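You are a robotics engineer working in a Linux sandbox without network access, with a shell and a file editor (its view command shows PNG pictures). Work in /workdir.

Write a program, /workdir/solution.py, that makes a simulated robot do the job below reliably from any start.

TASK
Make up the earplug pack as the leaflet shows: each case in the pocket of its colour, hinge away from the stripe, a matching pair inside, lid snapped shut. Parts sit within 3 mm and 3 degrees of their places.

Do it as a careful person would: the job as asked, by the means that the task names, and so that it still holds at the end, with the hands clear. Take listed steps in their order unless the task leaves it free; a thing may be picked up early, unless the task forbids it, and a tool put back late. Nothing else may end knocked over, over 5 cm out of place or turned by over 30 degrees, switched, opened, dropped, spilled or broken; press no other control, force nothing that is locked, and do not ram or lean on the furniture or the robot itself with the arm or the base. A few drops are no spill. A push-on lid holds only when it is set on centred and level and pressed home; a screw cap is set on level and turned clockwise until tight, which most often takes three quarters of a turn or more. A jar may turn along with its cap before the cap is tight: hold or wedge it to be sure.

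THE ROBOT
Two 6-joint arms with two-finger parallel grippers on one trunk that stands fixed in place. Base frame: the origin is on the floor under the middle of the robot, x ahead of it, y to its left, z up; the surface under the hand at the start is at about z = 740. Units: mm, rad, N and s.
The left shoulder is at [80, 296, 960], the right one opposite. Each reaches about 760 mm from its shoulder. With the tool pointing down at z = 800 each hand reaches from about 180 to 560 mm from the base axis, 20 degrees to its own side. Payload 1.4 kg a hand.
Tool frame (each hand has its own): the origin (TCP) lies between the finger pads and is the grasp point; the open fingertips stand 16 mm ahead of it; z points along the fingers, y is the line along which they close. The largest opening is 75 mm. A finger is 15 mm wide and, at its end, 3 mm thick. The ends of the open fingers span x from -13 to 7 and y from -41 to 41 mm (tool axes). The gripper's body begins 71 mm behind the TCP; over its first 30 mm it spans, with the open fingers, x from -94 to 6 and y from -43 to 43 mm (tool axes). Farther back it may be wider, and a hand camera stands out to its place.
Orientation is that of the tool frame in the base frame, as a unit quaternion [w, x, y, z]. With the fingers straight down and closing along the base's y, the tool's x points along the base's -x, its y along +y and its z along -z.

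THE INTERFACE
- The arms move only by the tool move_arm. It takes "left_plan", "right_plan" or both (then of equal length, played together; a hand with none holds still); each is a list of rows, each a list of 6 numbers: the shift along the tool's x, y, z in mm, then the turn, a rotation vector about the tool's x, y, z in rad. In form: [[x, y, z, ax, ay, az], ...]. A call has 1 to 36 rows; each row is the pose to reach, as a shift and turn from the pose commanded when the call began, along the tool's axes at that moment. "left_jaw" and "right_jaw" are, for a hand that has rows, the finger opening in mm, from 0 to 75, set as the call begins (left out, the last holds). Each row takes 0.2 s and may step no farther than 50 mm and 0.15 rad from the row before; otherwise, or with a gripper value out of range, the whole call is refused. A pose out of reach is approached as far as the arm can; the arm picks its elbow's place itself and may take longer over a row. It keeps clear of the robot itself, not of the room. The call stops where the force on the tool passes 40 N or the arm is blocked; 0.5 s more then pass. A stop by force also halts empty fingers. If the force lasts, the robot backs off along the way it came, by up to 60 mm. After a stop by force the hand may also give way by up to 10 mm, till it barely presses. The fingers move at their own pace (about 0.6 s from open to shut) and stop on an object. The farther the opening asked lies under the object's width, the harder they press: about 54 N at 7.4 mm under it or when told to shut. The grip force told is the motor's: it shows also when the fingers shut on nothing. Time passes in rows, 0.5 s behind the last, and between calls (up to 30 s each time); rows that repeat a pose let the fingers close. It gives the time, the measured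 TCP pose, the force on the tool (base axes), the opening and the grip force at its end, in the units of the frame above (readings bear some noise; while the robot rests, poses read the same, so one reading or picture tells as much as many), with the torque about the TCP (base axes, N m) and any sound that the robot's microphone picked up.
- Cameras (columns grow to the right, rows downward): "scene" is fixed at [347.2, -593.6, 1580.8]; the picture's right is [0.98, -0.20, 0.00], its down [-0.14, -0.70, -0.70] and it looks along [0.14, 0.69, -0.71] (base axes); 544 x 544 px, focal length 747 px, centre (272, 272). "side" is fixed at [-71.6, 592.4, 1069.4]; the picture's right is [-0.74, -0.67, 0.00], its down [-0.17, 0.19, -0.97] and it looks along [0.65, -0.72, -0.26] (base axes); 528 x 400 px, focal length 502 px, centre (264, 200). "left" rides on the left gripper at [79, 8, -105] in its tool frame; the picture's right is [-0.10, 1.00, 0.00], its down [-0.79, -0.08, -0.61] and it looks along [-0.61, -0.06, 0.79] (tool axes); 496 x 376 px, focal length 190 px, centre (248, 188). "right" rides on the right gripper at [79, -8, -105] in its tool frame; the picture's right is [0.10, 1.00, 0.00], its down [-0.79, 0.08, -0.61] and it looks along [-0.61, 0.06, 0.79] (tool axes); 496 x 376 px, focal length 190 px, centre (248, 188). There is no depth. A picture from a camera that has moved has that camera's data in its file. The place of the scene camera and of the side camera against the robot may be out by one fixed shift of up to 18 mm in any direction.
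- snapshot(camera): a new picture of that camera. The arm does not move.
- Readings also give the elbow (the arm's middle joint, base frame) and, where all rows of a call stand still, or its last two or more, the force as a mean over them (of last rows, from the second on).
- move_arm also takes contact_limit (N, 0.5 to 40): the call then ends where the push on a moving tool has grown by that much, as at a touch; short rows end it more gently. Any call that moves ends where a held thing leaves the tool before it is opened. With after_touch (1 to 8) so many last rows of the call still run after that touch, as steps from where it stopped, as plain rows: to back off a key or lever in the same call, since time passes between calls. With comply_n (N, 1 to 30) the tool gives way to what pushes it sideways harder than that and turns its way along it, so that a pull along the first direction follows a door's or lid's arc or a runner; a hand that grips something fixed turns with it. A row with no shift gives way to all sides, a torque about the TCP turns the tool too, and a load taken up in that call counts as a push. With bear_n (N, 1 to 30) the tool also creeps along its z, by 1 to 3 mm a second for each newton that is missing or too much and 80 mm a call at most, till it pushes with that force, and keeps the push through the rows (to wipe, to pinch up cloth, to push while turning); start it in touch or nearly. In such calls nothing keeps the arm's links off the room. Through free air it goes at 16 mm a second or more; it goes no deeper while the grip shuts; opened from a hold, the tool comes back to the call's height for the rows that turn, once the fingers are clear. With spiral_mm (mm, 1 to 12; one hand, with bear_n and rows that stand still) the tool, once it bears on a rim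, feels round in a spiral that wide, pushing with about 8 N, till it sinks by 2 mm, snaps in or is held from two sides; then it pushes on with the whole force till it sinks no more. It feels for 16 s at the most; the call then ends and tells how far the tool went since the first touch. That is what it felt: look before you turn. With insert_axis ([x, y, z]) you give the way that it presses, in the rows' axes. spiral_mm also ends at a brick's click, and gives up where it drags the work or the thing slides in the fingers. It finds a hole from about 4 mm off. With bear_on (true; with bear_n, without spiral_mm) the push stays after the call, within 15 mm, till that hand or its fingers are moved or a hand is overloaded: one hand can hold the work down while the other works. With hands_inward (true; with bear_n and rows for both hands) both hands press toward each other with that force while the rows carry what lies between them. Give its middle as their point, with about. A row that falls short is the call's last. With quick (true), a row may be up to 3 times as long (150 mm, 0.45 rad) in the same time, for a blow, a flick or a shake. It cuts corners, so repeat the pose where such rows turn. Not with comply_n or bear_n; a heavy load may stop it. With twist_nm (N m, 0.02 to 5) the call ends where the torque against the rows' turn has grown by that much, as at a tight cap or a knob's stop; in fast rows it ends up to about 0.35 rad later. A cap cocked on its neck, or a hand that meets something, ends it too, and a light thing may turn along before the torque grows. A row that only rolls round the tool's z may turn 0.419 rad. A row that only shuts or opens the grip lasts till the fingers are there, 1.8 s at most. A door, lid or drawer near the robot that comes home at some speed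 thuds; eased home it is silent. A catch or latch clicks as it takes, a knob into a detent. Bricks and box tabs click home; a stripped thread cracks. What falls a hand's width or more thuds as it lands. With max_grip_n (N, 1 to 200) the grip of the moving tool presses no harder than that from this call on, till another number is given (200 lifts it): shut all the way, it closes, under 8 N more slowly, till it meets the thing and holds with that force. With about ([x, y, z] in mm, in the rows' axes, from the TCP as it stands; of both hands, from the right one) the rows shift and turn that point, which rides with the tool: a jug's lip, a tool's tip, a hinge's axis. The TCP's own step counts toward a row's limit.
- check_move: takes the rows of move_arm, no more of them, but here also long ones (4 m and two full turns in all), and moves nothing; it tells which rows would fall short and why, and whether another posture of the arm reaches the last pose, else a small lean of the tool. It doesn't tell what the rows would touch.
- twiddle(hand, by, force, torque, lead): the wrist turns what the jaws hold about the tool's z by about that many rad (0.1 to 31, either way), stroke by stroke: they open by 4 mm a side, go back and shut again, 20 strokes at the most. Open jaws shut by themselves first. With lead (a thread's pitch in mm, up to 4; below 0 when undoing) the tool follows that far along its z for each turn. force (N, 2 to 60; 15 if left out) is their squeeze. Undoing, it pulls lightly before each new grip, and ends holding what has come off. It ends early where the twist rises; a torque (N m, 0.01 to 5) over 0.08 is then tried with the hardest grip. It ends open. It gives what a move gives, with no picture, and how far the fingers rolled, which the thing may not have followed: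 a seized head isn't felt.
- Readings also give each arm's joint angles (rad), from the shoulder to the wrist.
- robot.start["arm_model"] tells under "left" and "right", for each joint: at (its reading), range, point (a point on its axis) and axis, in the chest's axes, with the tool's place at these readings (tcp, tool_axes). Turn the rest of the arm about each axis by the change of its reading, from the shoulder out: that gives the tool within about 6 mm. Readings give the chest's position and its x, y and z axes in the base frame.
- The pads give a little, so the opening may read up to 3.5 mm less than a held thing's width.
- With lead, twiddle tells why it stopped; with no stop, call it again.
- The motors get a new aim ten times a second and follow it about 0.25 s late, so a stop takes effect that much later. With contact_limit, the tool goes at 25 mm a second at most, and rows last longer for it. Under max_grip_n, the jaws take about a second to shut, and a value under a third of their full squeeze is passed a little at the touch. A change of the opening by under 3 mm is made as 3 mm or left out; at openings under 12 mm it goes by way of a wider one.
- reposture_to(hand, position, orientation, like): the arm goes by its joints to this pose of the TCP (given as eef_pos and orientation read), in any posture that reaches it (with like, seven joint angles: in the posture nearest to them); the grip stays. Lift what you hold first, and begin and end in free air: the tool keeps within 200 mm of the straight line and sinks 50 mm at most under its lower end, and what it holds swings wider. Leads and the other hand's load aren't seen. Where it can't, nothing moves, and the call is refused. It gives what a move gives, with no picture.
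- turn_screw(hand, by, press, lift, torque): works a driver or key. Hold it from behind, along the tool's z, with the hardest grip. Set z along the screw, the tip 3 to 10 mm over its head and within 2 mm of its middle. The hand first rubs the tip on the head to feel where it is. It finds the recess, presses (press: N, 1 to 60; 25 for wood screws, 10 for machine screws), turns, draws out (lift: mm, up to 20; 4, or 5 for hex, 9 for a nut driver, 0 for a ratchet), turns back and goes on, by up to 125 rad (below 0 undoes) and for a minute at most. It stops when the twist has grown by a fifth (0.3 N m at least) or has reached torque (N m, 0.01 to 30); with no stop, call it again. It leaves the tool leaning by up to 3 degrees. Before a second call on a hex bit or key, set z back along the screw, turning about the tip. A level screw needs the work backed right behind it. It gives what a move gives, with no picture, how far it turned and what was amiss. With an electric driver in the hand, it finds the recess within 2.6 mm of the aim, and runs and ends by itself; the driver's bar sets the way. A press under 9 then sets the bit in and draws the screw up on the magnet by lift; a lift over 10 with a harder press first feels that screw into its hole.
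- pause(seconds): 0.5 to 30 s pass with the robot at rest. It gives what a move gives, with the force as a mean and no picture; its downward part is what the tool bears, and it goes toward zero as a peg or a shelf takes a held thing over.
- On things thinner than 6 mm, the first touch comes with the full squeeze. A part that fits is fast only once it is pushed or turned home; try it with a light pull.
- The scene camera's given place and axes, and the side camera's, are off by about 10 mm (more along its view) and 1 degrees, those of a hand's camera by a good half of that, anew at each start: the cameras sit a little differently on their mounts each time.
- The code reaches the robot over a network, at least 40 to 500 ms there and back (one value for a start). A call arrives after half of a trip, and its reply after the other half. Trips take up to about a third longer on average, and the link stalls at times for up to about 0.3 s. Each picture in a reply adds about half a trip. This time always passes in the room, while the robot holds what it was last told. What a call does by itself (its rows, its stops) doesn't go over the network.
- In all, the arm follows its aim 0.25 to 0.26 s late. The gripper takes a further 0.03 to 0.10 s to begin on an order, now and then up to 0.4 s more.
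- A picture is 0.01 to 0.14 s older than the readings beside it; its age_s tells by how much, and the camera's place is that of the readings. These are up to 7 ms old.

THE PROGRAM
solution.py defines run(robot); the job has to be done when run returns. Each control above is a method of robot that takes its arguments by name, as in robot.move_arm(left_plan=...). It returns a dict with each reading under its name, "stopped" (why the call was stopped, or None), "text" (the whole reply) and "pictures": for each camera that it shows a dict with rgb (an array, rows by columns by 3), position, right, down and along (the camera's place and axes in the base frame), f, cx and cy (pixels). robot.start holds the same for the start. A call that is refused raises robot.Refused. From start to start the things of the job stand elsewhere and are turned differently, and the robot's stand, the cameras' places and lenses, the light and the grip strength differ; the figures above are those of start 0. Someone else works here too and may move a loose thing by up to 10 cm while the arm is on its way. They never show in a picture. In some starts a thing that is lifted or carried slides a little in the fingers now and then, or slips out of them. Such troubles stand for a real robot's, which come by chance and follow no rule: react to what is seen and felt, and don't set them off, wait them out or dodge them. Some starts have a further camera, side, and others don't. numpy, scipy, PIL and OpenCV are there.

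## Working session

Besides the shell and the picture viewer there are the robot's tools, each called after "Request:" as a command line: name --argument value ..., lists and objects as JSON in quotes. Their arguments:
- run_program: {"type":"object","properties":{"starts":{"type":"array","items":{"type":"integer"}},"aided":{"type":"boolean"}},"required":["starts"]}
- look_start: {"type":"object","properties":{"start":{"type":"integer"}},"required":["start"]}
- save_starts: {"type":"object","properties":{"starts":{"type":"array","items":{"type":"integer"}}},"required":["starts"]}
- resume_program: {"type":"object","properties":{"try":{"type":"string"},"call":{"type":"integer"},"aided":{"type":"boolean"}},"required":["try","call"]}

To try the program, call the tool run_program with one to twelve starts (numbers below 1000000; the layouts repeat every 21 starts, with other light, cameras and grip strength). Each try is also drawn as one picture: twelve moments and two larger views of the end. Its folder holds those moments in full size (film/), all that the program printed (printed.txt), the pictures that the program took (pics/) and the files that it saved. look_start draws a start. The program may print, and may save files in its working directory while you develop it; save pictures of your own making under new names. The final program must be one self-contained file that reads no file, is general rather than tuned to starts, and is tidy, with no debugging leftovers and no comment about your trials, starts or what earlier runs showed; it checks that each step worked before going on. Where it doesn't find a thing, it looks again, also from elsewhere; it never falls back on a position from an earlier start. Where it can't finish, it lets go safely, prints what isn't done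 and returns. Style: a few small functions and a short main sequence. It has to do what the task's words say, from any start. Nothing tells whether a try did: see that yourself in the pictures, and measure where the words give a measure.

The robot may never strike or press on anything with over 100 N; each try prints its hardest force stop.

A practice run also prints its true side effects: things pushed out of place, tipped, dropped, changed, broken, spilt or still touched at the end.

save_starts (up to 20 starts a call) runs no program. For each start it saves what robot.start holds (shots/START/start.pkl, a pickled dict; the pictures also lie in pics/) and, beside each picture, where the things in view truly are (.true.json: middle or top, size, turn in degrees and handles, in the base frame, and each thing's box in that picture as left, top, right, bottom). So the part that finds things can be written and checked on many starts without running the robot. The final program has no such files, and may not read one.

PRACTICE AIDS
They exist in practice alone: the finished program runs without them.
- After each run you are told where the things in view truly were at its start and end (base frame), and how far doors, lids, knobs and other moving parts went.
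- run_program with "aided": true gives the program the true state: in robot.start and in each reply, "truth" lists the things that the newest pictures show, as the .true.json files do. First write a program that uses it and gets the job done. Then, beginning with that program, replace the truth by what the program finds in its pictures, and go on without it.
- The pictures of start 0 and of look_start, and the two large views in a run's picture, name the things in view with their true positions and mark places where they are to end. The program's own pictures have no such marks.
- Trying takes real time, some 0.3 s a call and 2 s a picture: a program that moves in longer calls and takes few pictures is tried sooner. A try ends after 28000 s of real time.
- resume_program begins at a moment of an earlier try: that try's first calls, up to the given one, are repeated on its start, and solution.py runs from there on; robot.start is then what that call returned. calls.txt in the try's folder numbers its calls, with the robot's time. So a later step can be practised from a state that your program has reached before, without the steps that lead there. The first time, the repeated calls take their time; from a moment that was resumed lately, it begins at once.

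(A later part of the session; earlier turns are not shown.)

```bash
cd /workdir && cat p1_geom.py p2_shapes.py p3_view.py
```

```text
"""Makes up the earplug pack: cases into their pockets, a pair of plugs into each, lids shut."""
from contextlib import suppress
from copy import copy
from dataclasses import dataclass, replace
from itertools import product

import cv2
import numpy as np
from scipy.spatial.transform import Rotation

cv2.setNumThreads(1)

# ---------------------------------------------------------------- poses (4 x 4 matrices, mm)


def turn(vector):
    return Rotation.from_rotvec(vector).as_matrix()


def turn_vector(matrix):
    return Rotation.from_matrix(matrix[:3, :3]).as_rotvec()


def pose(position=(0, 0, 0), axes=np.eye(3)):
    result = np.eye(4)
    result[:3, :3], result[:3, 3] = axes, position
    return result


def step_pose(step):
    """The pose that a shift and a rotation vector lead to."""
    return pose(step[:3], turn(step[3:6]))


def flat_pose(x, y, z, yaw=0.0):
    return pose((x, y, z), turn([0, 0, yaw]))


def inverse(frame):
    return pose(-frame[:3, :3].T @ frame[:3, 3], frame[:3, :3].T)


def apply(frame, points):
    return np.asarray(points, float) @ frame[:3, :3].T + frame[:3, 3]


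def shifted(frame, shift):
    return pose(frame[:3, 3] + shift, frame[:3, :3])


def at_height(frame, z):
    return shifted(frame, [0, 0, z - frame[2, 3]])


def yaw_of(frame):
    """The heading of a frame, judged by its y axis."""
    return np.arctan2(-frame[0, 1], frame[1, 1])


def hand_axes(lean, yaw=0.0, roll=0.0):
    """Fingers down and closing along y, leant outward, rolled about x and turned about z."""
    return turn([0, 0, yaw]) @ turn([roll, 0, 0]) @ turn([0, -lean, 0]) @ np.diag([-1.0, 1, -1])



# ---------------------------------------------------------------- shapes
# The board's frame has its origin in the middle of the board's top, with x towards the leaflet.
# A case has its origin under its middle and its hinge at +x; a plug has its tip at +x.

COLOURS = ("red", "yellow", "green", "blue")
BOARD_HEIGHT, TABLE = 751.0, -11.0
BOARD_HALF = np.array([109.3, 278.9])
TRAY_X, TRAY_HALF, TRAY_TOP = 30.0, np.array([33.25, 114.2]), 7.8
POCKET_X, POCKET_YS, POCKET_FLOOR = 35.0, (82.5, 27.5, -27.5, -82.5), 3.5
STRIPE_X = 5.9
STANDS = np.array([(-72.0, side * (60.0 + 48 * k)) for side in (1, -1) for k in range(4)])
STAND_TOP, PLUG_ON_STAND, PLUG_RADIUS = 10.9, 14.5, 5.7
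CASE_HALF, CASE_HEIGHT, CASE_FLOOR, LID_DEPTH = 17.5, 10.3, 2.4, 5.7
HINGE = np.array([17.9, 0, CASE_HEIGHT])
LID_OPEN = np.radians(146.8)


def oblong(half_x, half_y, z, pieces=(1, 1)):
    """The corners of a level rectangle, clockwise from above, with its sides cut into pieces."""
    ends = np.array([(-half_x, -half_y, z), (-half_x, half_y, z), (half_x, half_y, z), (half_x, -half_y, z)])
    return np.vstack([np.linspace(ends[k - 1], ends[k], pieces[(k + 1) % 2], endpoint=False) for k in range(4)])


def rounded_square(half, radius, z):
    angles = np.radians([90 * quarter + 30 * k for quarter in range(4) for k in range(4)])
    centres = (half - radius) * np.repeat([(1, 1), (-1, 1), (-1, -1), (1, -1)], 4, axis=0)
    return np.column_stack([centres + radius * np.column_stack([np.cos(angles), np.sin(angles)]), np.full(16, z)])


def fixture_shape():
    """The board, tray, stripes and plug stands: corners, edges, what lies inside those, stands."""
    loops = [(oblong(*BOARD_HALF, 0, (14, 6)) - [0.4, 0, 0], "wood"),
             (oblong(*TRAY_HALF, TRAY_TOP, (6, 2)) + [TRAY_X, 0, 0], "white")]
    loops += [(oblong(4.97, 16.95, TRAY_TOP + 0.1) + [STRIPE_X, y, 0], "paint") for y in POCKET_YS]
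    corners, edges, inside = [], [], []
    for loop, material in loops:
        numbers = len(corners) + np.arange(len(loop))
        edges += zip(numbers, np.roll(numbers, -1))
        inside += [material] * len(loop)
        corners += list(loop)
    stands = len(corners) + np.arange(8 * len(STANDS)).reshape(-1, 8)
    for x, y in STANDS:
        corners += list(np.vstack([oblong(6.8, 9.3, z) for z in (0, STAND_TOP)]) + [x - 2.6, y, 0])
    return np.array(corners), np.array(edges), np.array(inside), stands


FIXTURE, FIXTURE_EDGES, FIXTURE_INSIDE, STAND_PARTS = fixture_shape()
TRAY_PART = np.unique(FIXTURE_EDGES[FIXTURE_INSIDE != "wood"])

# The coloured core of a case (its rims are nearly clear), then the lines where its light floors end.
CASE_BODY = np.vstack([rounded_square(16.9, 6.4, 1.5), rounded_square(15.6, 4.6, 11.3),
                       [(-17.5, -11, 10.25), (-17.5, 11, 10.25), (16.2, 9, 2), (16.2, -9, 2)]])
CASE_LID = np.vstack([rounded_square(17.1, 6.6, CASE_HEIGHT), rounded_square(17.1, 7.2, CASE_HEIGHT + 4.8),
                      [(-15.85, 9, CASE_HEIGHT + 5.5), (-15.85, -9, CASE_HEIGHT + 5.5)]])
CASE_LINES = np.array([(32, 33), (34, 35), (68, 69)])
PLUG = np.array([(x, radius * np.cos(angle), radius * np.sin(angle)) for angle in np.arange(16) * np.pi / 8
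                 for x, radius in ((-12.1, 4.4), (-10.5, 5.9), (-3.5, 5.6), (2.1, 5.3), (9.2, 4.3), (10.9, 2.9))])

# A finger's outline in the tool's frame: down its outer edge, over the tip and up its far edge.
FINGER = np.array([(6, 15.8, -32), (6, 11.6, -22), (6, 7.4, -12), (6, 5.3, -1), (6, 4.0, 6), (6, 2.8, 13), (6, 1.95, 16),
                   (6, 0, 16), (-5.2, 0, 16), (-10.8, 0, 10), (-17.1, 0, 3), (-22.5, 0, -5), (-37.5, 0, -28)]) + [0, 0.4, 0]
FINGER_ROOT = np.array([(6, 0, -12), (6, 7.8, -12), (-27, 0, -12), (6, 27, -55), (6, 0, -55), (-60, 0, -55)])
PALM = np.array([(x, y, z) for x in (-94, 6) for y in (-65, 65) for z in (-50, -75)])
FINGERTIP = np.array([6.0, 0, 16])


def both_fingers(corners, opening):
    finger = corners + [0, opening / 2, 0]
    return finger * [1, -1, 1], finger[::-1]


@dataclass(eq=False)
class Thing:
    """A case or a plug, and its pose on the board."""
    kind: str
    colour: str
    pose: np.ndarray
    lid: float = LID_OPEN
    lost: bool = False
    placed: bool = False

    def __str__(self):
        return f"{self.colour} {self.kind}"

    def parts(self):
        return [np.arange(96)] if self.kind == "plug" else [np.arange(32), np.arange(36, 68)]

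    def corners(self, lid_change=0.0):
        if self.kind == "plug":
            return PLUG
        return np.vstack([CASE_BODY, (CASE_LID - HINGE) @ turn([0, self.lid + lid_change, 0]).T + HINGE])


class Scene:
    """What is known of the board: its things, its pockets' colours, and how its tray has shifted."""

    def __init__(self):
        self.cases = {colour: Thing("case", colour, pose(), lost=True) for colour in COLOURS}
        self.plugs = {colour: [Thing("plug", colour, pose(), lost=True) for _ in range(2)] for colour in COLOURS}
        self.things = list(self.cases.values()) + sum(self.plugs.values(), [])
        self.pocket_ys, self.tray = {}, pose()

    def known(self, but=None):
        return [thing for thing in self.things if not thing.lost and thing is not but]

    def pocket(self, colour):
        return self.tray @ flat_pose(POCKET_X, self.pocket_ys[colour], POCKET_FLOOR)

# ---------------------------------------------------------------- pictures and outline fitting

TINTS = {"red": (3.0, 1.5), "yellow": (-1.5, -3.0), "green": (-3.5, -2.0), "blue": (-1.5, 2.5)}


def ramp(value, low, high):
    return np.clip((value - low) / (high - low), 0, 1)


class View:
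    """A picture, its camera's pose, and how much each pixel looks like each material."""

    def __init__(self, picture):
        self.rgb = picture["rgb"].astype(np.float32)
        self.focal = picture["f"]
        self.centre = np.array([picture["cx"], picture["cy"]]) - 0.5
        axes = np.column_stack([picture[name] for name in ("right", "down", "along")])
        self.camera = pose(picture["position"], Rotation.from_matrix(axes).as_matrix())
        self.hidden = np.zeros(self.rgb.shape[:2], np.uint8)
        soft = cv2.GaussianBlur(self.rgb, (0, 0), 0.7) + 3
        warm, cold = np.log(soft[..., 0] / soft[..., 1]), np.log(soft[..., 2] / soft[..., 1])
        light = soft.max(axis=2)
        lit = ramp(light, 10, 18)
        self.looks = {
            "red": ramp(warm, 0.6, 0.9) * ramp(cold, -1.3, -1.0) * lit,
            "yellow": ramp(cold, -0.8, -1.15) * ramp(warm, -0.1, 0.1) * ramp(warm, 0.85, 0.65) * lit,
            "green": ramp(warm, -0.1, -0.45) * ramp(cold, 0.0, -0.2) * lit,
            "blue": ramp(cold, -0.05, 0.25) * ramp(warm, 0.1, -0.1) * lit,
            "wood": ramp(warm - cold, 0.42, 0.6) * ramp(warm, 0.0, 0.12) * ramp(warm, 0.7, 0.55)
            * ramp(cold, -1.1, -0.85) * ramp(light, 20, 45),
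            "white": ramp(np.hypot(warm - 0.1, cold + 0.15), 0.36, 0.22) * ramp(light, 35, 80),
            "dark": ramp(light, 85, 50),
            "light": 2.5 * np.log(light),
        }
        self.looks["paint"] = np.max([self.looks[colour] for colour in COLOURS], axis=0)
        for colour, (by_warm, by_cold) in TINTS.items():
            self.looks[colour + " tint"] = by_warm * warm + by_cold * cold

    def project(self, points):
        """Pixels of points given in the camera's frame."""
        return self.centre + self.focal * points[..., :2] / np.maximum(points[..., 2:], 5.0)

    def pixels(self, points):
        return self.project(apply(inverse(self.camera), points))

    def on_plane(self, pixels, height):
        """Where the rays of these pixels meet a level plane."""
        rays = np.insert((np.asarray(pixels) - self.centre) / self.focal, 2, 1.0, axis=-1)
        rays = rays @ self.camera[:3, :3].T
        return self.camera[:3, 3] + rays * (height - self.camera[2, 3]) / np.minimum(rays[..., 2:], -1e-3)

    def shows(self, pixels):
        return sample(1 - self.hidden, pixels, cv2.INTER_NEAREST) > 0

    def cover(self, mask, points, margin):
        """Marks the outline of a convex body (camera frame) in a mask."""
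        hull = np.round(cv2.convexHull(self.project(points).astype(np.float32))).astype(np.int32)
        cv2.fillConvexPoly(mask, hull, 1)
        if margin:
            cv2.polylines(mask, [hull], True, 1, 2 * margin)


def sample(image, pixels, how=cv2.INTER_LINEAR):
    spots = np.asarray(pixels, np.float32)
    values = cv2.remap(image, spots.reshape(len(spots), -1, 2), None, how)
    return values.reshape(spots.shape[:-1] + image.shape[2:])


def edge_points(view, corners, edges, spacing=3.0):
    """Spreads points over edges (pairs of corner numbers, the inside on their right in the picture).

    Gives each point's edge and its share of the way along it."""
    first, last = corners[edges[:, 0]], corners[edges[:, 1]]
    counts = np.ceil(np.linalg.norm(view.project(last) - view.project(first), axis=1) / spacing)
    counts = np.clip(counts, 1, 40).astype(int)
    which = np.repeat(np.arange(len(edges)), counts)
    rank = np.arange(len(which)) - np.repeat(np.cumsum(counts) - counts, counts)
    ahead = np.minimum(first[which, 2], last[which, 2]) > 15
    return which[ahead], ((rank + 0.5) / counts[which])[ahead]


def find_edges(view, pixels, normals, inside, reach):
    """Seeks, along each normal, the edge at which the given material ends: its offset and trust."""
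    steps = np.arange(-2 * reach - 6, 2 * reach + 7) / 2
    spots = pixels[:, None] + steps[:, None] * normals[:, None]
    along = 0.8 * normals[:, None, ::-1] * [1, -1]
    colour = sum(sample(view.rgb, spots + k * along) for k in (-1, 0, 1)) / 3
    look = np.zeros(spots.shape[:2])
    for name in set(inside):
        look[inside == name] = sample(view.looks[name], spots[inside == name])
    count = len(steps) - 12

    def at(values, *shifts):
        return sum(values[:, 6 + k:6 + k + count] for k in shifts) / len(shifts)

    within, beyond = at(colour, -3, -4), at(colour, 3, 4)
    change = at(colour, 1, 2) - at(colour, -1, -2)
    strength = np.linalg.norm(change / (within + beyond + 24), axis=2)
    darker = ramp(within.sum(axis=2) / (beyond.sum(axis=2) + 1), 1.3, 1.9) * np.isin(inside, ("wood", "white"))[:, None]
    ends = at(look, -3, -4, -5) - at(look, 3, 4, 5) * (1 - darker)
    seen = view.shows(spots)
    score = ends * np.sqrt(ramp(strength, 0.03, 0.5)) * (at(seen * 1.0, -4, 0, 4) == 1)
    best = np.argmax(score * (1 - 0.4 * (steps[6:-6] / reach) ** 2), axis=1)
    rows = np.arange(len(pixels))[:, None]
    near = colour[rows, best[:, None] + np.arange(2, 11)]
    span = near[:, -2:].mean(axis=1) - near[:, :2].mean(axis=1)
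    slope = np.maximum(np.einsum("nkc,nc->nk", np.diff(near, axis=1), span), 0) ** 2 + 1e-9
    fine = slope @ (np.arange(8) - 3.5) / slope.sum(axis=1) / 2
    return steps[6:-6][best] + fine, ramp(score[rows[:, 0], best], 0.12, 0.5)


class Outline:
    """Points on the edges that a model shows in a view."""

    def __init__(self, view, corners, edges, inside, keep=None):
        which, share = edge_points(view, corners, edges)
        self.view, self.edges, self.share, self.inside = view, edges[which], share[:, None], inside[which]
        self.pixels = self.place(corners)
        ends = view.project(corners[self.edges])
        way = ends[:, 1] - ends[:, 0]
        self.normals = way[:, ::-1] * [1, -1] / (np.linalg.norm(way, axis=1, keepdims=True) + 1e-9)
        if len(which):
            good = view.shows(self.pixels) & (keep(self.pixels, which) if keep else True)
            for name in ("edges", "share", "inside", "pixels", "normals"):
                setattr(self, name, getattr(self, name)[good])

    def place(self, corners):
        return self.view.project(corners[self.edges[:, 0]] * (1 - self.share) + corners[self.edges[:, 1]] * self.share)

    def best_shift(self, reach):
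        """The shift in the picture that best brings the outline onto its materials' borders."""
        steps = np.arange(-reach, reach + 1, 2.0)
        shifts = np.stack(np.meshgrid(steps, steps), axis=-1).reshape(-1, 2)
        score = np.zeros(len(shifts))
        for name in set(self.inside) - {"light"}:
            chosen = np.flatnonzero(self.inside == name)[::2]
            spots, out = self.pixels[chosen] + shifts[:, None], 2.5 * self.normals[chosen]
            look = self.view.looks[name.split()[0]]
            gain = (sample(look, spots - out) - sample(look, spots + out)) * self.view.shows(spots + out)
            score += gain.sum(axis=1) * (2 if name == "paint" else 1)
        return shifts[np.argmax(score * (1 - 0.1 * (shifts ** 2).sum(axis=1) / reach ** 2))]


def fit(models, spread, reaches, search=0):
    """Fits numbers to the outlines seen. A model is (view, corners(numbers), outline(corners)).

    The numbers start at zero and are held there by their spread. Gives them, the share of the
    outline that was found, and their remaining covariance."""
    spread = np.asarray(spread, float)
    numbers, share, information = np.zeros(len(spread)), 0.0, np.diag(spread ** -2.0)
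    for reach in ([None] if search else []) + list(reaches):
        slopes, gaps, trusts, worths = [], [], [], []
        for view, corners, outline_of in models:
            outline = outline_of(corners(numbers))
            if len(outline.pixels) < 4:
                continue
            if reach is None:
                gap, trust = outline.normals @ outline.best_shift(search), np.ones(len(outline.pixels))
            else:
                gap, trust = find_edges(view, outline.pixels, outline.normals, outline.inside, reach)
            moved = [outline.place(corners(numbers + nudge)) - outline.pixels for nudge in np.diag(spread * 0.01)]
            slopes.append(np.einsum("knc,nc->nk", moved, outline.normals) / (spread * 0.01))
            gaps.append(gap), trusts.append(trust)
            worths.append(np.where(outline.inside == "light", 6.0 if (reach or 9) < 5 else 0.0, 1.0))
        if not gaps:
            return numbers, 0.0, np.diag(spread ** 2)
        slope, gap, trust = np.vstack(slopes), np.concatenate(gaps), np.concatenate(trusts)
        change, scale = np.zeros(len(spread)), max(0.4, (reach or 20) / 4)
        for widen in (4, 2, 1, 1):
            miss = gap - slope @ change
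            weight = trust * np.concatenate(worths) / (1 + (miss / (widen * scale)) ** 2) ** 2 / (2 * scale) ** 2
            information = slope.T * weight @ slope + np.diag(spread ** -2.0)
            change = np.linalg.solve(information, slope.T * weight @ gap - numbers / spread ** 2)
        numbers = numbers + change
        share = float(np.mean((trust > 0.3) & (np.abs(gap - slope @ change) < 1.0)))
    return numbers, share, np.linalg.inv(information)


def hull_edges(view, corners, numbers):
    hull = numbers[cv2.convexHull(view.project(corners[numbers]).astype(np.float32), returnPoints=False)[:, 0]]
    return np.column_stack([hull, np.roll(hull, -1)])


def body_outline(view, corners, parts, material, lines=()):
    """The outline of a body made of convex parts (lists of corner numbers), and its light borders."""
    hulls = [hull_edges(view, corners, part) for part in parts]
    owner = np.concatenate([np.full(len(hull), k) for k, hull in enumerate(hulls)] + [np.full(len(lines), -1)])

    def outermost(pixels, which):
        good = np.ones(len(pixels), bool)
        for k, part in enumerate(parts if len(parts) > 1 else []):
            mask = np.zeros_like(view.hidden)
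            view.cover(mask, corners[part], 2)
            good &= np.isin(owner[which], (k, -1)) | (sample(mask, pixels, cv2.INTER_NEAREST) == 0)
        return good

    return Outline(view, corners, np.vstack(hulls + list(lines)), np.where(owner < 0, "light", material), outermost)
```

```bash
cd /workdir && cat p4_find.py
```

```text
# ---------------------------------------------------------------- finding things in a picture

GOOD_MATCH, CLEAR_MATCH = 0.4, 0.5


def hide_hand(view, mount, opening):
    to_camera = inverse(mount)
    for part in both_fingers(FINGER[2:-1], opening) + both_fingers(FINGER_ROOT, opening) + (PALM,):
        view.cover(view.hidden, apply(to_camera, part), 1)


def with_things_hidden(view, things):
    result = copy(view)
    result.hidden = view.hidden.copy()
    for thing in things:
        corners = apply(inverse(view.camera) @ thing.pose, thing.corners())
        for part in thing.parts() if corners[:, 2].min() > 20 else []:
            view.cover(result.hidden, corners[part], 1)
    return result


def fit_mount(mount, shots):
    """Corrects the camera's pose on the hand by the fingers, seen in (view, opening) shots."""
    steps = np.column_stack([np.arange(len(FINGER) - 1), np.arange(1, len(FINGER))])
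    edges = np.vstack([steps, steps + len(FINGER)])

    def model(view, opening):
        fingers = np.vstack(both_fingers(FINGER, opening))
        return (view, lambda numbers: apply(inverse(mount @ step_pose(numbers)), fingers),
                lambda corners: Outline(view, corners, edges, np.full(len(edges), "dark")))

    numbers, share, _ = fit([model(*shot) for shot in shots], [5, 5, 8, 0.008, 0.008, 0.008], [8, 6, 4, 3, 2], 20)
    return mount @ step_pose(numbers), share


def board_pattern(x, y):
    """How much wood, and how much paint, speaks for the board at these points of its frame."""
    def within(centre_x, centre_y, half):
        return (np.abs(x - centre_x) < half[0]) & (np.abs(y - centre_y) < half[1])

    wood = 2.0 * within(0, 0, BOARD_HALF) - within(0, 0, BOARD_HALF + 30) - 4.0 * within(TRAY_X, 0, TRAY_HALF)
    paint = sum(6.0 * within(STRIPE_X, pocket_y, (9, 20)) for pocket_y in POCKET_YS)
    return wood, paint


def rough_board_pose(view):
    """Where the board lies in the frame that the view's camera is given in."""
    cell = 5.0
    xs, ys = np.arange(0, 1000, cell), np.arange(-750, 750, cell)
    points = np.stack(np.meshgrid(xs, ys, [BOARD_HEIGHT], indexing="ij"), axis=-1)[:, :, 0]
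    pixels = view.pixels(points)
    seen = view.shows(pixels) & (apply(inverse(view.camera), points)[..., 2] > 50)
    maps = [(2 * sample(view.looks["wood"], pixels) - 1) * seen, sample(view.looks["paint"], pixels) * seen]
    x, y = np.meshgrid(np.arange(-54, 55) * cell, np.arange(-70, 71) * cell, indexing="ij")
    found = []
    for yaw in np.radians(np.arange(-30, 31, 3)):
        pattern = board_pattern(x * np.cos(yaw) + y * np.sin(yaw), y * np.cos(yaw) - x * np.sin(yaw))
        score = sum(cv2.matchTemplate(layer, weights.astype(np.float32), cv2.TM_CCORR) for layer, weights in zip(maps, pattern))
        row, column = np.unravel_index(np.argmax(score), score.shape)
        found.append((score.max(), xs[row + 54], ys[column + 70], yaw))
    _, x, y, yaw = max(found)
    return flat_pose(x, y, BOARD_HEIGHT, yaw)


def tray_step(numbers):
    return flat_pose(numbers[0], numbers[1], 0, numbers[2])


def fit_camera(view, tray, root, doubt):
    """Fits six numbers for the camera (root makes a step of them) and three for the tray's shift."""
    def corners_for(numbers):
        corners = FIXTURE.copy()
        corners[TRAY_PART] = apply(tray @ tray_step(numbers[6:]), corners[TRAY_PART])
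        return apply(inverse(view.camera @ step_pose(root @ numbers[:6])), corners)

    def outline_of(corners):
        stands = [hull_edges(view, corners, part)[:, ::-1] for part in STAND_PARTS if corners[part, 2].min() > 20]
        edges = np.vstack([FIXTURE_EDGES] + stands)
        return Outline(view, corners, edges, np.append(FIXTURE_INSIDE, ["wood"] * (len(edges) - len(FIXTURE_EDGES))))

    reaches = [reach for reach in (14, 10, 8, 6) if reach < 2 * doubt] + [5, 3, 2]
    return fit([(view, corners_for, outline_of)], [1] * 6 + [0.3, 0.3, 0.002], reaches, 30 if doubt > 6 else 0)


def overlap(view, thing):
    """The share of a thing's outline that its colour fills, less the share that spills round it."""
    corners = apply(inverse(view.camera) @ thing.pose, thing.corners())
    if corners[:, 2].min() < 20:
        return 0.0
    inner, outer = np.zeros_like(view.hidden), np.zeros_like(view.hidden)
    for part in thing.parts():
        view.cover(inner, corners[part], 0)
        view.cover(outer, corners[part], 4)
    look, seen = view.looks[thing.colour], view.hidden == 0
    inside, around = (inner > 0) & seen, (outer > inner) & seen
    return float((look[inside].sum() - look[around].sum()) / max(inside.sum(), 30))


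def fit_thing(views, thing, spread, search=0):
    """Fits a thing's pose and lid; spread tells how far each may be off. Gives it and its share."""
    def model(view):
        start = inverse(view.camera) @ thing.pose
        x, y, z = inverse(start)[:3, 3]
        from_front = thing.kind == "case" and -x > abs(y) and z > 0.35 * np.hypot(x, y)
        lines = CASE_LINES[:3 if thing.lid > 2 else 2 if thing.lid > 1.2 else 0] if from_front else []
        return (view, lambda numbers: apply(start @ step_pose(numbers), thing.corners(numbers[6])),
                lambda corners: body_outline(view, corners, thing.parts(), thing.colour + " tint", lines))

    reaches = [6, 4, 3, 2] if search else [4, 3, 2]
    numbers, share, _ = fit([model(view) for view in views], np.maximum(spread, 1e-4), reaches, search)
    return replace(thing, pose=thing.pose @ step_pose(numbers), lid=thing.lid + numbers[6]), share


def rest_height(kind, x, y):
    """The height of the origin of a thing that lies at this place."""
    lift = PLUG_RADIUS if kind == "plug" else 0.0
    to_pocket = max(abs(x - POCKET_X), min(abs(y - pocket_y) for pocket_y in POCKET_YS))
    if kind == "plug" and np.all(np.abs(STANDS - [x, y]) < [10, 8], axis=1).any():
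        return PLUG_ON_STAND
    if to_pocket < (14 if kind == "plug" else 2.5):
        return POCKET_FLOOR + (CASE_FLOOR + lift if kind == "plug" else 0)
    if np.all(np.abs([x - TRAY_X, y]) < TRAY_HALF):
        return TRAY_TOP + lift
    return lift + (0.0 if np.all(np.abs([x, y]) < BOARD_HALF) else TABLE)


def fit_lying(view, thing, search=0):
    """Fits a thing that lies level. Gives it and how well it matches the picture."""
    thing, share = fit_thing([view], thing, [6, 6, 0, 0, 0, 0.2, 0.005], search)
    return thing, min(overlap(view, thing), 0.5 + share / 2)


def guesses(view, kind, colour, pixel):
    """Ways in which a thing could lie so that the middle of its colour shows at a pixel."""
    middle = np.array([17.0, 0, 10] if kind == "case" else [-1.0, 0, 0])
    places = [(*STANDS[0],), (POCKET_X, POCKET_YS[0]), (STRIPE_X, 0), (-50, 0), (-200, 0)]
    for height, yaw in product({rest_height(kind, *place) for place in places}, np.radians(np.arange(0, 360, 20))):
        x, y, _ = view.on_plane(pixel, height + middle[2]) - turn([0, 0, yaw]) @ middle
        if rest_height(kind, x, y) == height:
            yield Thing(kind, colour, flat_pose(x, y, height, yaw))


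def on_stand(thing):
    return thing.pose[2, 3] > STAND_TOP and np.abs(STANDS - thing.pose[:2, 3]).max(axis=1).min() < 2.5 and abs(yaw_of(thing.pose)) < 0.3


def spot_things(view, kind, colour):
    """All things of a kind and colour that a view shows, each with how well it matches."""
    mask = (view.looks[colour] > 0.4) & (view.hidden == 0)
    mask = cv2.morphologyEx(mask.astype(np.uint8), cv2.MORPH_CLOSE, np.ones((3, 3)))
    _, _, sizes, middles = cv2.connectedComponentsWithStats(mask)
    smallest, largest = (700, 4000) if kind == "case" else (50, 520)
    found = []
    for size, pixel in zip(sizes[1:, cv2.CC_STAT_AREA], middles[1:]):
        point = view.on_plane(pixel, TRAY_TOP)
        area = size * (apply(inverse(view.camera), point)[2] / view.focal) ** 2
        on_stripe = abs(point[0] - STRIPE_X) < 4 and min(abs(point[1] - y) for y in POCKET_YS) < 6
        if smallest < area < largest and -220 < point[0] < 135 and abs(point[1] - view.camera[1, 3]) < 170 and not on_stripe:
            ranked = sorted(guesses(view, kind, colour, pixel), key=lambda guess: -overlap(view, guess))
            fits = [fit_lying(view, guess) for guess in ranked[:4]]
            found += sorted(fits, key=lambda fitted: -fitted[1] - 0.15 * on_stand(fitted[0]))[:1]
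    return found


def sight(view, thing, scene):
    """Finds a thing in a view, at its last place or else anywhere. Tells whether it is there."""
    view = with_things_hidden(view, [other for other in scene.known(but=thing) if other.colour == thing.colour])
    found = [] if thing.lost else [fit_lying(view, thing)]
    if not found or found[0][1] < CLEAR_MATCH:
        found += spot_things(view, thing.kind, thing.colour)
    best, match = max(found + [(thing, 0.0)], key=lambda fitted: fitted[1])
    thing.pose, thing.lost = best.pose if match > GOOD_MATCH else thing.pose, match <= GOOD_MATCH
    return not thing.lost


def stripes_in(view):
    """The pockets whose stripes a view shows, by colour."""
    found = {}
    for y, colour in product(POCKET_YS, COLOURS):
        pixels = view.pixels([(STRIPE_X, y + shift, TRAY_TOP) for shift in np.linspace(-12, 12, 9)])
        if np.mean(sample(view.looks[colour], pixels) * view.shows(pixels)) > 0.5:
            found[colour] = y
    return found


def plugs_in(view, pocket):
    """How far to the left of a case's middle each plug in it lies, told by the plug's dark grooves."""
    ys = np.arange(-15, 15.1, 0.5)
    spots = np.stack(np.meshgrid(np.arange(-9, 14, 0.5), ys, [CASE_FLOOR + 1.5 * PLUG_RADIUS], indexing="ij"), axis=-1)
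    light = np.log(sample(view.rgb.max(axis=2), view.pixels(apply(pocket, spots[:, :, 0]))) + 3)
    grooves = cv2.morphologyEx(cv2.GaussianBlur(light, (0, 0), 1), cv2.MORPH_BLACKHAT, np.ones((11, 1)))
    score = np.convolve(grooves.mean(axis=0), np.ones(15) / 15, "same") * (np.abs(ys) < 12)
    least, found = max(0.045, score.max() / 2.5), []
    while score.max() > least:
        found.append(ys[np.argmax(score)])
        score[np.abs(ys - found[-1]) < 10] = 0
    return found
```

```bash
cd /workdir && cat p5_arm.py
```

```text
# ---------------------------------------------------------------- the arms

JOINTS = [0, 1, 3, 4, 5, 6]
# How far each joint trails its command, when turning backward and forward.
FRICTION = np.array([(6.5, 29, 17, 16, 11, 11), (6.5, 25, 15, 15, 13, 12)]) * 1e-3
SCATTER = np.array([2, 4.5, 9, 5.5, 2, 2]) * 1e-3  # how far from its goal a joint that has moved comes to rest
STIFFNESS = np.array([80, 80, 80, 20, 20, 10]) * 1e3  # N mm per rad
SHOULDER = np.eye(6)[1]
JOINT_DOUBT, BOARD_DOUBT = [0.015, 0.02, 0.02, 0.05, 0.05, 0.05], [30, 30, 8, 0.015, 0.015, 0.06]


class Trouble(Exception):
    """A step did not work out."""


def difference(target, frame):
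    """The shift and the rotation vector that lead from a frame to a target."""
    return np.append(target[:3, 3] - frame[:3, 3], turn_vector(target[:3, :3] @ frame[:3, :3].T))


def moved_by(frame, change):
    return pose(frame[:3, 3] + change[:3], turn(change[3:]) @ frame[:3, :3])


class Chain:
    """An arm's kinematics in the base frame."""

    def __init__(self, model, chest):
        self.home, self.limits = np.array(model["at"])[JOINTS], np.array(model["range"])[JOINTS]
        self.limits[2, 0] = 0.3
        self.points = np.array(model["point"])[JOINTS] + chest
        self.axes = np.array(model["axis"])[JOINTS]
        self.axes /= np.linalg.norm(self.axes, axis=1, keepdims=True)
        self.end = pose(np.add(model["tcp"], chest), Rotation.from_matrix(np.transpose(model["tool_axes"])).as_matrix())

    def tool(self, joints):
        return self.tool_and_slopes(joints)[0]

    def tool_and_slopes(self, joints):
        frame, axes, points = np.eye(4), [], []
        for axis, point, rotation in zip(self.axes, self.points, turn(self.axes * (joints - self.home)[:, None])):
            axes.append(frame[:3, :3] @ axis), points.append(apply(frame, point))
            frame = frame @ pose(point - rotation @ point, rotation)
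        tool = frame @ self.end
        return tool, np.hstack([np.cross(axes, tool[:3, 3] - points), axes]).T

    def solve(self, target, joints):
        """The joint angles for a pose, sought from the given ones, and how far they miss it."""
        weights = np.array([1, 1, 1, 200, 200, 200.0])
        for _ in range(30):
            tool, slopes = self.tool_and_slopes(joints)
            miss, slopes = difference(target, tool) * weights, slopes * weights[:, None]
            if np.linalg.norm(miss) < 0.02:
                break
            step = np.linalg.solve(slopes.T @ slopes + 4 * np.eye(6), slopes.T @ miss)
            joints = np.clip(joints + step * min(1, 0.4 / np.abs(step).max()), *self.limits.T)
        return joints, np.linalg.norm(miss)


class Arm:
    """One arm, steered by where its fingertips truly are on the board.

    A Kalman filter learns the errors of the joint readings and of the board's pose from each
    picture of the hand's camera."""

    def __init__(self, robot, side, scene):
        self.robot, self.side, self.scene, self.reading = robot, side, scene, robot.start
        self.friction, self.parked, self.sees_board, self.clicks = FRICTION.copy(), False, False, 0
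        self.sign = 1 if side == "left" else -1
        self.chain = Chain(robot.start["arm_model"][side], robot.start["chest position"])
        self.aim = self.chain.tool(self.joints)
        camera = View(robot.start["pictures"][side]).camera
        self.mount, self.tool_from_camera = inverse(self.aim) @ camera, apply(inverse(camera), robot.start[side + "_eef_pos"])
        self.board, self.errors, self.residue = np.eye(4), np.zeros(12), np.zeros(6)
        self.doubt = np.diag(JOINT_DOUBT + BOARD_DOUBT) ** 2

    @property
    def joints(self):
        return np.array(self.reading[self.side + "_joint angles"])[JOINTS]

    @property
    def opening(self):
        return self.reading[self.side + "_gripper_width"]

    @property
    def tips(self):
        """The frame between the fingertips' lowest corners, on the board."""
        return moved_by(self.tips_for(self.joints, self.errors), self.residue)

    def tips_for(self, joints, errors):
        return inverse(self.board @ step_pose(errors[6:])) @ self.chain.tool(joints + errors[:6]) @ pose(FINGERTIP)

    def joints_for(self, tips, near):
        tool = self.board @ step_pose(self.errors[6:]) @ moved_by(tips, -self.residue) @ pose(-FINGERTIP)
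        joints, miss = self.chain.solve(tool, near + self.errors[:6])
        return joints - self.errors[:6], miss

    def slopes(self, joints):
        """How the fingertips' frame shifts and turns with each joint."""
        here = self.tips_for(joints, self.errors)
        return np.column_stack([difference(self.tips_for(joints + nudge, self.errors), here) for nudge in np.eye(6) * 1e-4]) * 1e4

    def reaches(self, tips, straightest_elbow=0.62):
        joints, miss = self.joints_for(tips, np.array([0, 0.6, 1.5, 0.7, 1.57, 0]))
        room = np.minimum(joints - self.chain.limits[:, 0], self.chain.limits[:, 1] - joints)
        return miss < 0.5 and room.min() > 0.05 and joints[2] > straightest_elbow

    def note(self, reading):
        self.reading = reading
        self.clicks += "click" in str(reading.get("heard"))

    def play(self, commands, opening=None, **options):
        """Sends rows of joint commands, as the poses that they stand for."""
        poses = [self.aim]
        for command in commands:
            last, target = poses[-1], self.chain.tool(np.clip(command, *self.chain.limits.T))
            change = difference(target, last)
            count = int(max(np.linalg.norm(change[:3]) / 48, np.linalg.norm(change[3:]) / 0.145)) + 1
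            poses += [moved_by(last, change * (k + 1) / count) for k in range(count)]
        if opening is not None:
            options[self.side + "_jaw"] = float(np.clip(opening, 0, 75))
        for first in range(1, len(poses), 36):
            rows = poses[first:first + 36]
            steps = [inverse(self.aim) @ target for target in rows]
            options[self.side + "_plan"] = [[*step[:3, 3], *turn_vector(step)] for step in steps]
            self.parked = False
            self.note(self.robot.move_arm(**options))
            self.aim = self.chain.tool(self.joints) if self.reading["stopped"] else rows[-1]
            if self.reading["stopped"]:
                raise Trouble(f"the {self.side} arm stopped: {self.reading['stopped']}")

    def follow(self, path, touching=False, **options):
        """Runs along joint angles, leading each moving joint by what friction holds it back."""
        path = np.vstack([self.joints, path])
        ways = np.clip(np.diff(path, axis=0) / 0.0003, -1, 1)
        lead = ways * np.where(ways > 0, self.friction[1], self.friction[0])
        rows = path[1:] + lead
        self.play([path[0] + 0.8 * lead[0], *rows, rows[-1], rows[-1], path[-1]], **options)
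        short = np.clip((path[-1] - self.joints) * ways[-1], -0.008, 0.008) * (np.abs(ways[-1]) == 1) * (not touching)
        self.friction[(ways[-1] > 0) * 1, np.arange(6)] += 0.35 * short
        self.friction = np.clip(self.friction, 0.6 * FRICTION, 1.5 * FRICTION)

    def trace(self, poses, **options):
        """Takes the fingertips through poses that lie close together."""
        joints, path = self.joints, []
        for target in poses:
            joints, miss = self.joints_for(target, joints)
            path.append(joints)
        if miss > 3:
            raise Trouble(f"the {self.side} arm can't reach there")
        self.follow(path, **options)

    def go(self, target, pace=20.0, **options):
        """Takes the fingertips to a pose along a straight line, at about pace mm a row."""
        change = difference(target, self.tips)
        count = int(np.clip(max(np.linalg.norm(change[:3]) / pace, np.linalg.norm(change[3:]) / 0.05) + 1, 2, 32))
        shares = (1 - np.cos(np.linspace(0, np.pi, count + 1)[1:])) / 2
        self.trace([moved_by(self.tips, change * share) for share in shares], **options)

    def nudge(self, change, weights):
        """Makes a small change of pose with just those joints whose scatter is worth it."""
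        slopes, wanted = weights @ self.slopes(self.joints), weights @ change
        choices = []
        for used in list(product((0, 1), repeat=6))[1:]:
            part = slopes * used
            step = np.linalg.solve(part.T @ part + 400 * np.eye(6), part.T @ wanted)
            choices.append((np.sum((wanted - part @ step) ** 2) + 0.4 * np.sum((SCATTER * part) ** 2), step))
        step = min(choices, key=lambda choice: choice[0])[1]
        self.follow(self.joints + np.outer([0.5, 1], step))

    def swing(self, joints):
        """How the fingertips' frame changes with each millimetre that the shoulder alone raises it."""
        change = self.slopes(joints) @ SHOULDER
        return change / change[2]

    def lower(self, depth):
        """Lowers the fingertips by the shoulder alone, so that the other joints add no scatter."""
        step = -depth * SHOULDER / (self.slopes(self.joints)[2] @ SHOULDER)
        count = int(abs(depth) / 3) + 1
        self.follow(self.joints + np.outer(np.arange(1, count + 1) / count, step), touching=True)

    def press(self, force):
        """Presses straight down on what the fingertips touch, then eases off."""
        strain = self.slopes(self.joints)[2] * -force / STIFFNESS
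        self.play(self.joints + np.outer([0.25, 0.5, 0.7, 0.85, 1, 1, 1, 0.7, 0.35, 0], strain))

    def set_fingers(self, opening, rows=3, **options):
        self.play([self.joints] * rows, opening, **options)

    def snapshot(self):
        """Takes a picture that goes with the readings: where the arm has crept on, both are taken anew."""
        for _ in range(3):
            view = View(self.robot.snapshot(camera=self.side)["pictures"][self.side])
            if np.linalg.norm(apply(view.camera, self.tool_from_camera) - self.reading[self.side + "_eef_pos"]) < 1.8:
                break
            self.note(self.robot.pause(seconds=0.5))
        return view

    def camera_for(self, errors):
        return self.tips_for(self.joints, errors) @ pose(-FINGERTIP) @ self.mount

    def find_mount(self):
        """Finds the camera's place on the hand from the fingers, seen at two openings."""
        shots = [(self.snapshot(), self.opening)]
        self.set_fingers(75)
        mount, share = fit_mount(self.mount, shots + [(self.snapshot(), self.opening)])
        if share < 0.4:
            raise Trouble(f"the {self.side} camera doesn't find the fingers")
        self.mount = mount

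    def find_board(self):
        """Finds the board afresh, wherever it lies in the camera's view."""
        self.board, self.errors[6:], self.residue = np.eye(4), 0, np.zeros(6)
        self.doubt = np.diag(JOINT_DOUBT + BOARD_DOUBT) ** 2
        view = self.snapshot()
        hide_hand(view, self.mount, self.opening)
        view.camera = self.camera_for(self.errors)
        self.board = rough_board_pose(view)
        return self.look(view)

    def look(self, view=None):
        """Takes a picture and finds the hand's place from it. Gives it, placed on the board."""
        view = view or self.snapshot()
        hide_hand(view, self.mount, self.opening)
        view.camera = self.camera_for(self.errors)
        steps = [inverse(view.camera) @ self.camera_for(self.errors + nudge) for nudge in np.eye(12) * 1e-4]
        slopes = np.array([[*step[:3, 3], *turn_vector(step)] for step in steps]).T * 1e4
        passing = slopes[:, :6] @ slopes[:, :6].T * 1.2e-3 ** 2 + np.diag([0.4, 0.4, 0.4, 0.002, 0.002, 0.002]) ** 2
        root = np.linalg.cholesky(slopes @ self.doubt @ slopes.T + passing)
        doubt = 3 * np.linalg.norm(root * np.array([1.5, 1.5, 0.5, 190, 190, 100])[:, None]) / np.sqrt(2)
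        numbers, share, remaining = fit_camera(with_things_hidden(view, self.scene.known()), self.scene.tray, root, doubt)
        self.sees_board = share > 0.62
        if not self.sees_board:
            raise Trouble(f"the {self.side} camera doesn't find the board")
        self.scene.tray = self.scene.tray @ tray_step(numbers[6:])
        numbers, remaining = numbers[:6], remaining[:6, :6]
        gain = self.doubt @ slopes.T @ np.linalg.inv(root).T
        self.errors = self.errors + gain @ numbers
        self.doubt = self.doubt - gain @ (np.eye(6) - remaining) @ gain.T + np.diag([4e-4] * 6 + [0.1] * 3 + [0] * 3) ** 2
        view.camera = view.camera @ step_pose(root @ numbers)
        self.residue = difference(view.camera @ inverse(self.mount) @ pose(FINGERTIP), self.tips_for(self.joints, self.errors))
        return view
```

```bash
cd /workdir && cat p6_hand.py
```

```text
# ---------------------------------------------------------------- picking, placing and shutting

TRAVEL = 42.0  # the fingertips' height on the way
HOVER = 10.0  # how far above its place a thing is lined up
LID_REACH = 37.7  # from a hinge to the fingers that touch the free edge of its lid


@dataclass
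class Handling:
    """How a kind of thing is gripped and set down."""
    point: tuple  # where on it the fingertips go
    leeway: tuple  # how far from there they may be
    least_match: float  # how well it still shows between the fingers
    ready: float  # the opening on the way down to it
    width: float  # the opening that the fingers read on it
    squeeze: float
    release: float  # the opening that lets it go
    fit: tuple  # how far from over its place it may be when it is lowered
    lowest: float  # the least height of the fingertips there
    sink: float  # how far it is steered beyond its place
    gaps: tuple  # how far above its place it may be let go, after one stroke and after two


HANDLING = {"case": Handling((-3, 0, 5.9), (2.5, 1.2, 0.9), 0.4, 47, 34.3, 15, 44, (1.0, 0.7, 3), 0, 2, (1.5, 1.5)),
            "plug": Handling((-8.5, 0, -0.8), (1.8, 1.2, 0.8), 0.08, 21, 10.7, 10, 14, (1.4, 0.8, 3), 16.2, 0, (0.9, 3))}


def weights_for(leeway, swing=np.zeros(6)):
    """Weighs a change of pose by its leeway, as it will stand after a swing has undone its height."""
    shear = np.eye(6) - np.outer(swing * [1, 1, 0, 1, 1, 1], np.eye(6)[2])
    return shear / np.array([*leeway, *np.radians([2.5, 3, 1.5])])[:, None]


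def rise(arm, height=TRAVEL):
    if arm.tips[2, 3] < height - 8:
        arm.go(at_height(arm.tips, height), pace=10)


def travel(arm, target, height=TRAVEL, **options):
    """Rises, then goes over to a pose above the target."""
    rise(arm)
    arm.go(at_height(target, height), **options)


def settle(arm, aim, weights):
    """Corrects the hand until it is where aim(), which looks anew each time, wants it."""
    for tries in range(10):
        change = difference(aim(), arm.tips)
        if np.abs(weights @ change).max() < 1 + 0.1 * tries:
            return
        arm.nudge(change, weights)
    raise Trouble(f"the {arm.side} hand doesn't get to its place")


def holds(arm, thing):
    return abs(arm.opening - HANDLING[thing.kind].width) < 2.5


def pick(arm, thing, grip):
    """Grips a thing. Gives its pose in the fingertips' frame."""
    how = HANDLING[thing.kind]

    def aim():
        seen, match = fit_lying(arm.look(), thing)
        if match < how.least_match:
            raise Trouble(f"the {thing} isn't where it was")
        if thing.kind == "case":
            thing.pose = seen.pose
        return thing.pose @ grip

    travel(arm, thing.pose @ grip, opening=how.ready)
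    before = thing.pose
    if not sight(arm.look(), thing, arm.scene):
        raise Trouble(f"the {thing} isn't where it was")
    change = difference(thing.pose, before)
    if np.linalg.norm(change[:3]) > 6 or abs(change[5]) > 0.3:
        raise Trouble(f"the {thing} has moved")
    arm.go(shifted(thing.pose @ grip, [0, 0, 1]), pace=8)
    settle(arm, aim, weights_for(how.leeway))
    offset = inverse(thing.pose) @ arm.tips
    flip = turn([0, 0, yaw_of(grip)])
    fingers = flip.T @ offset[:3, 2]
    arm.set_fingers(0, rows=6, max_grip_n=how.squeeze)
    if not holds(arm, thing):
        arm.set_fingers(how.ready)
        raise Trouble(f"the fingers missed the {thing}")
    return inverse(pose(offset[:3, 3] * [1, 0, 1], flip @ hand_axes(np.arctan2(fingers[0], -fingers[2]))))


def held_pose(arm, thing, gripped):
    """Looks how a thing lies in the fingers, in case that it has slid since it was gripped."""
    thing.pose = arm.tips @ gripped
    view = arm.look()
    if not holds(arm, thing):
        raise Trouble(f"the {thing} has slipped out")
    thing.pose = arm.tips @ gripped
    if thing.kind == "case" or thing.pose[0, 3] < -30:
        thing.pose = fit_thing([view], thing, [0.15, 0.3, 1.0, 0.003, 0.02, 0.02, 0.005])[0].pose
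    return inverse(arm.tips) @ thing.pose


def let_go(arm, thing, place):
    arm.set_fingers(HANDLING[thing.kind].release)
    thing.pose = place
    arm.lower(-8)
    rise(arm)


def set_down(arm, thing, held, place):
    """Sets a held thing down on the bare board."""
    travel(arm, place @ inverse(held))
    arm.go(shifted(place @ inverse(held), [0, 0, 3]), pace=8)
    arm.lower((arm.tips @ held - place)[2, 3])
    let_go(arm, thing, place)


def put(arm, thing, held, goal):
    """Fits a held thing into its place, goal()."""
    how = HANDLING[thing.kind]

    def aim(height, held_now):
        target = goal() @ inverse(held_now)
        target = at_height(target, max(target[2, 3], how.lowest))
        return shifted(moved_by(target, swing * (height - 2)), [0, 0, 2]) if height else target

    swing = arm.swing(arm.joints_for(goal() @ inverse(held), arm.joints)[0])
    if thing.kind == "plug":
        travel(arm, shifted(aim(0, held), [-45 - aim(0, held)[0, 3], 0, 0]))
        held = held_pose(arm, thing, held)
    travel(arm, aim(HOVER, held))
    for _ in range(4):
        arm.go(aim(HOVER, held_pose(arm, thing, held)), pace=8)
        settle(arm, lambda: aim(HOVER, held_pose(arm, thing, held)), weights_for(how.fit, swing))
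        gap = arm.tips[2, 3] - aim(0, inverse(arm.tips) @ thing.pose)[2, 3]
        for allowed in how.gaps:
            arm.lower(gap + how.sink)
            gap = -difference(aim(0, held_pose(arm, thing, held)), arm.tips)[2]
            if gap < allowed:
                return let_go(arm, thing, goal())
    raise Trouble(f"the {thing} doesn't go down into its place")


def lid_path(case, lean):
    """Poses for the fingers, whose near edges push a lid's free edge up and towards its hinge.

    Pushed so, the case stays down in its pocket. Once the lid lies along the fingers, their tips
    carry it on round until it is flat."""
    outward = np.exp(1j * lean)
    run_up = LID_REACH * np.exp(1j * (np.pi - LID_OPEN)) + outward * np.array([7 - 19j, 6 - 16j, 4.5 - 13j, 2.5 - 9.5j, -5.5j, -3 - 1.5j])
    sweep = (LID_REACH - 3.5) * np.exp(1j * np.linspace(np.radians(39), lean + np.radians(81), 14)) - 2
    tips = np.append(run_up, sweep) - 10j * outward
    carry_on = abs(tips[-1] + 2) * np.exp(1j * np.linspace(np.angle(tips[-1] + 2), np.radians(162), 8)[1:]) - 2
    return [case.pose @ pose(HINGE + (tip.real, 0, tip.imag), hand_axes(lean)) for tip in np.append(tips, carry_on)]


def shut_lid(arm, case):
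    """Swings a lid over and, without letting it spring back, presses it home till it clicks."""
    paths = (lid_path(case, lean) for lean in np.radians([30, 34, 38, 42, 46]))
    path = next((path for path in paths if arm.reaches(path[0], 0.55)), None)
    if not path:
        raise Trouble(f"the {arm.side} arm doesn't reach the lid of the {case}")

    def aim():
        arm.look()
        return path[0]

    rise(arm, TRAVEL + 25)
    travel(arm, path[0], height=TRAVEL + 22, opening=14)
    arm.go(shifted(aim(), [1, 0, 10]), pace=8)
    arm.go(aim(), pace=4)
    settle(arm, aim, weights_for((2, 2, 2)))
    clicks = arm.clicks
    arm.trace(path[1:], touching=True)
    for force in (7, 11, 16, 22):
        if arm.clicks == clicks and arm.tips[2, 3] > 19:
            arm.press(force)
    arm.lower(-8)
    arm.go(shifted(arm.tips, [-8, 0, 28]), pace=8)
```

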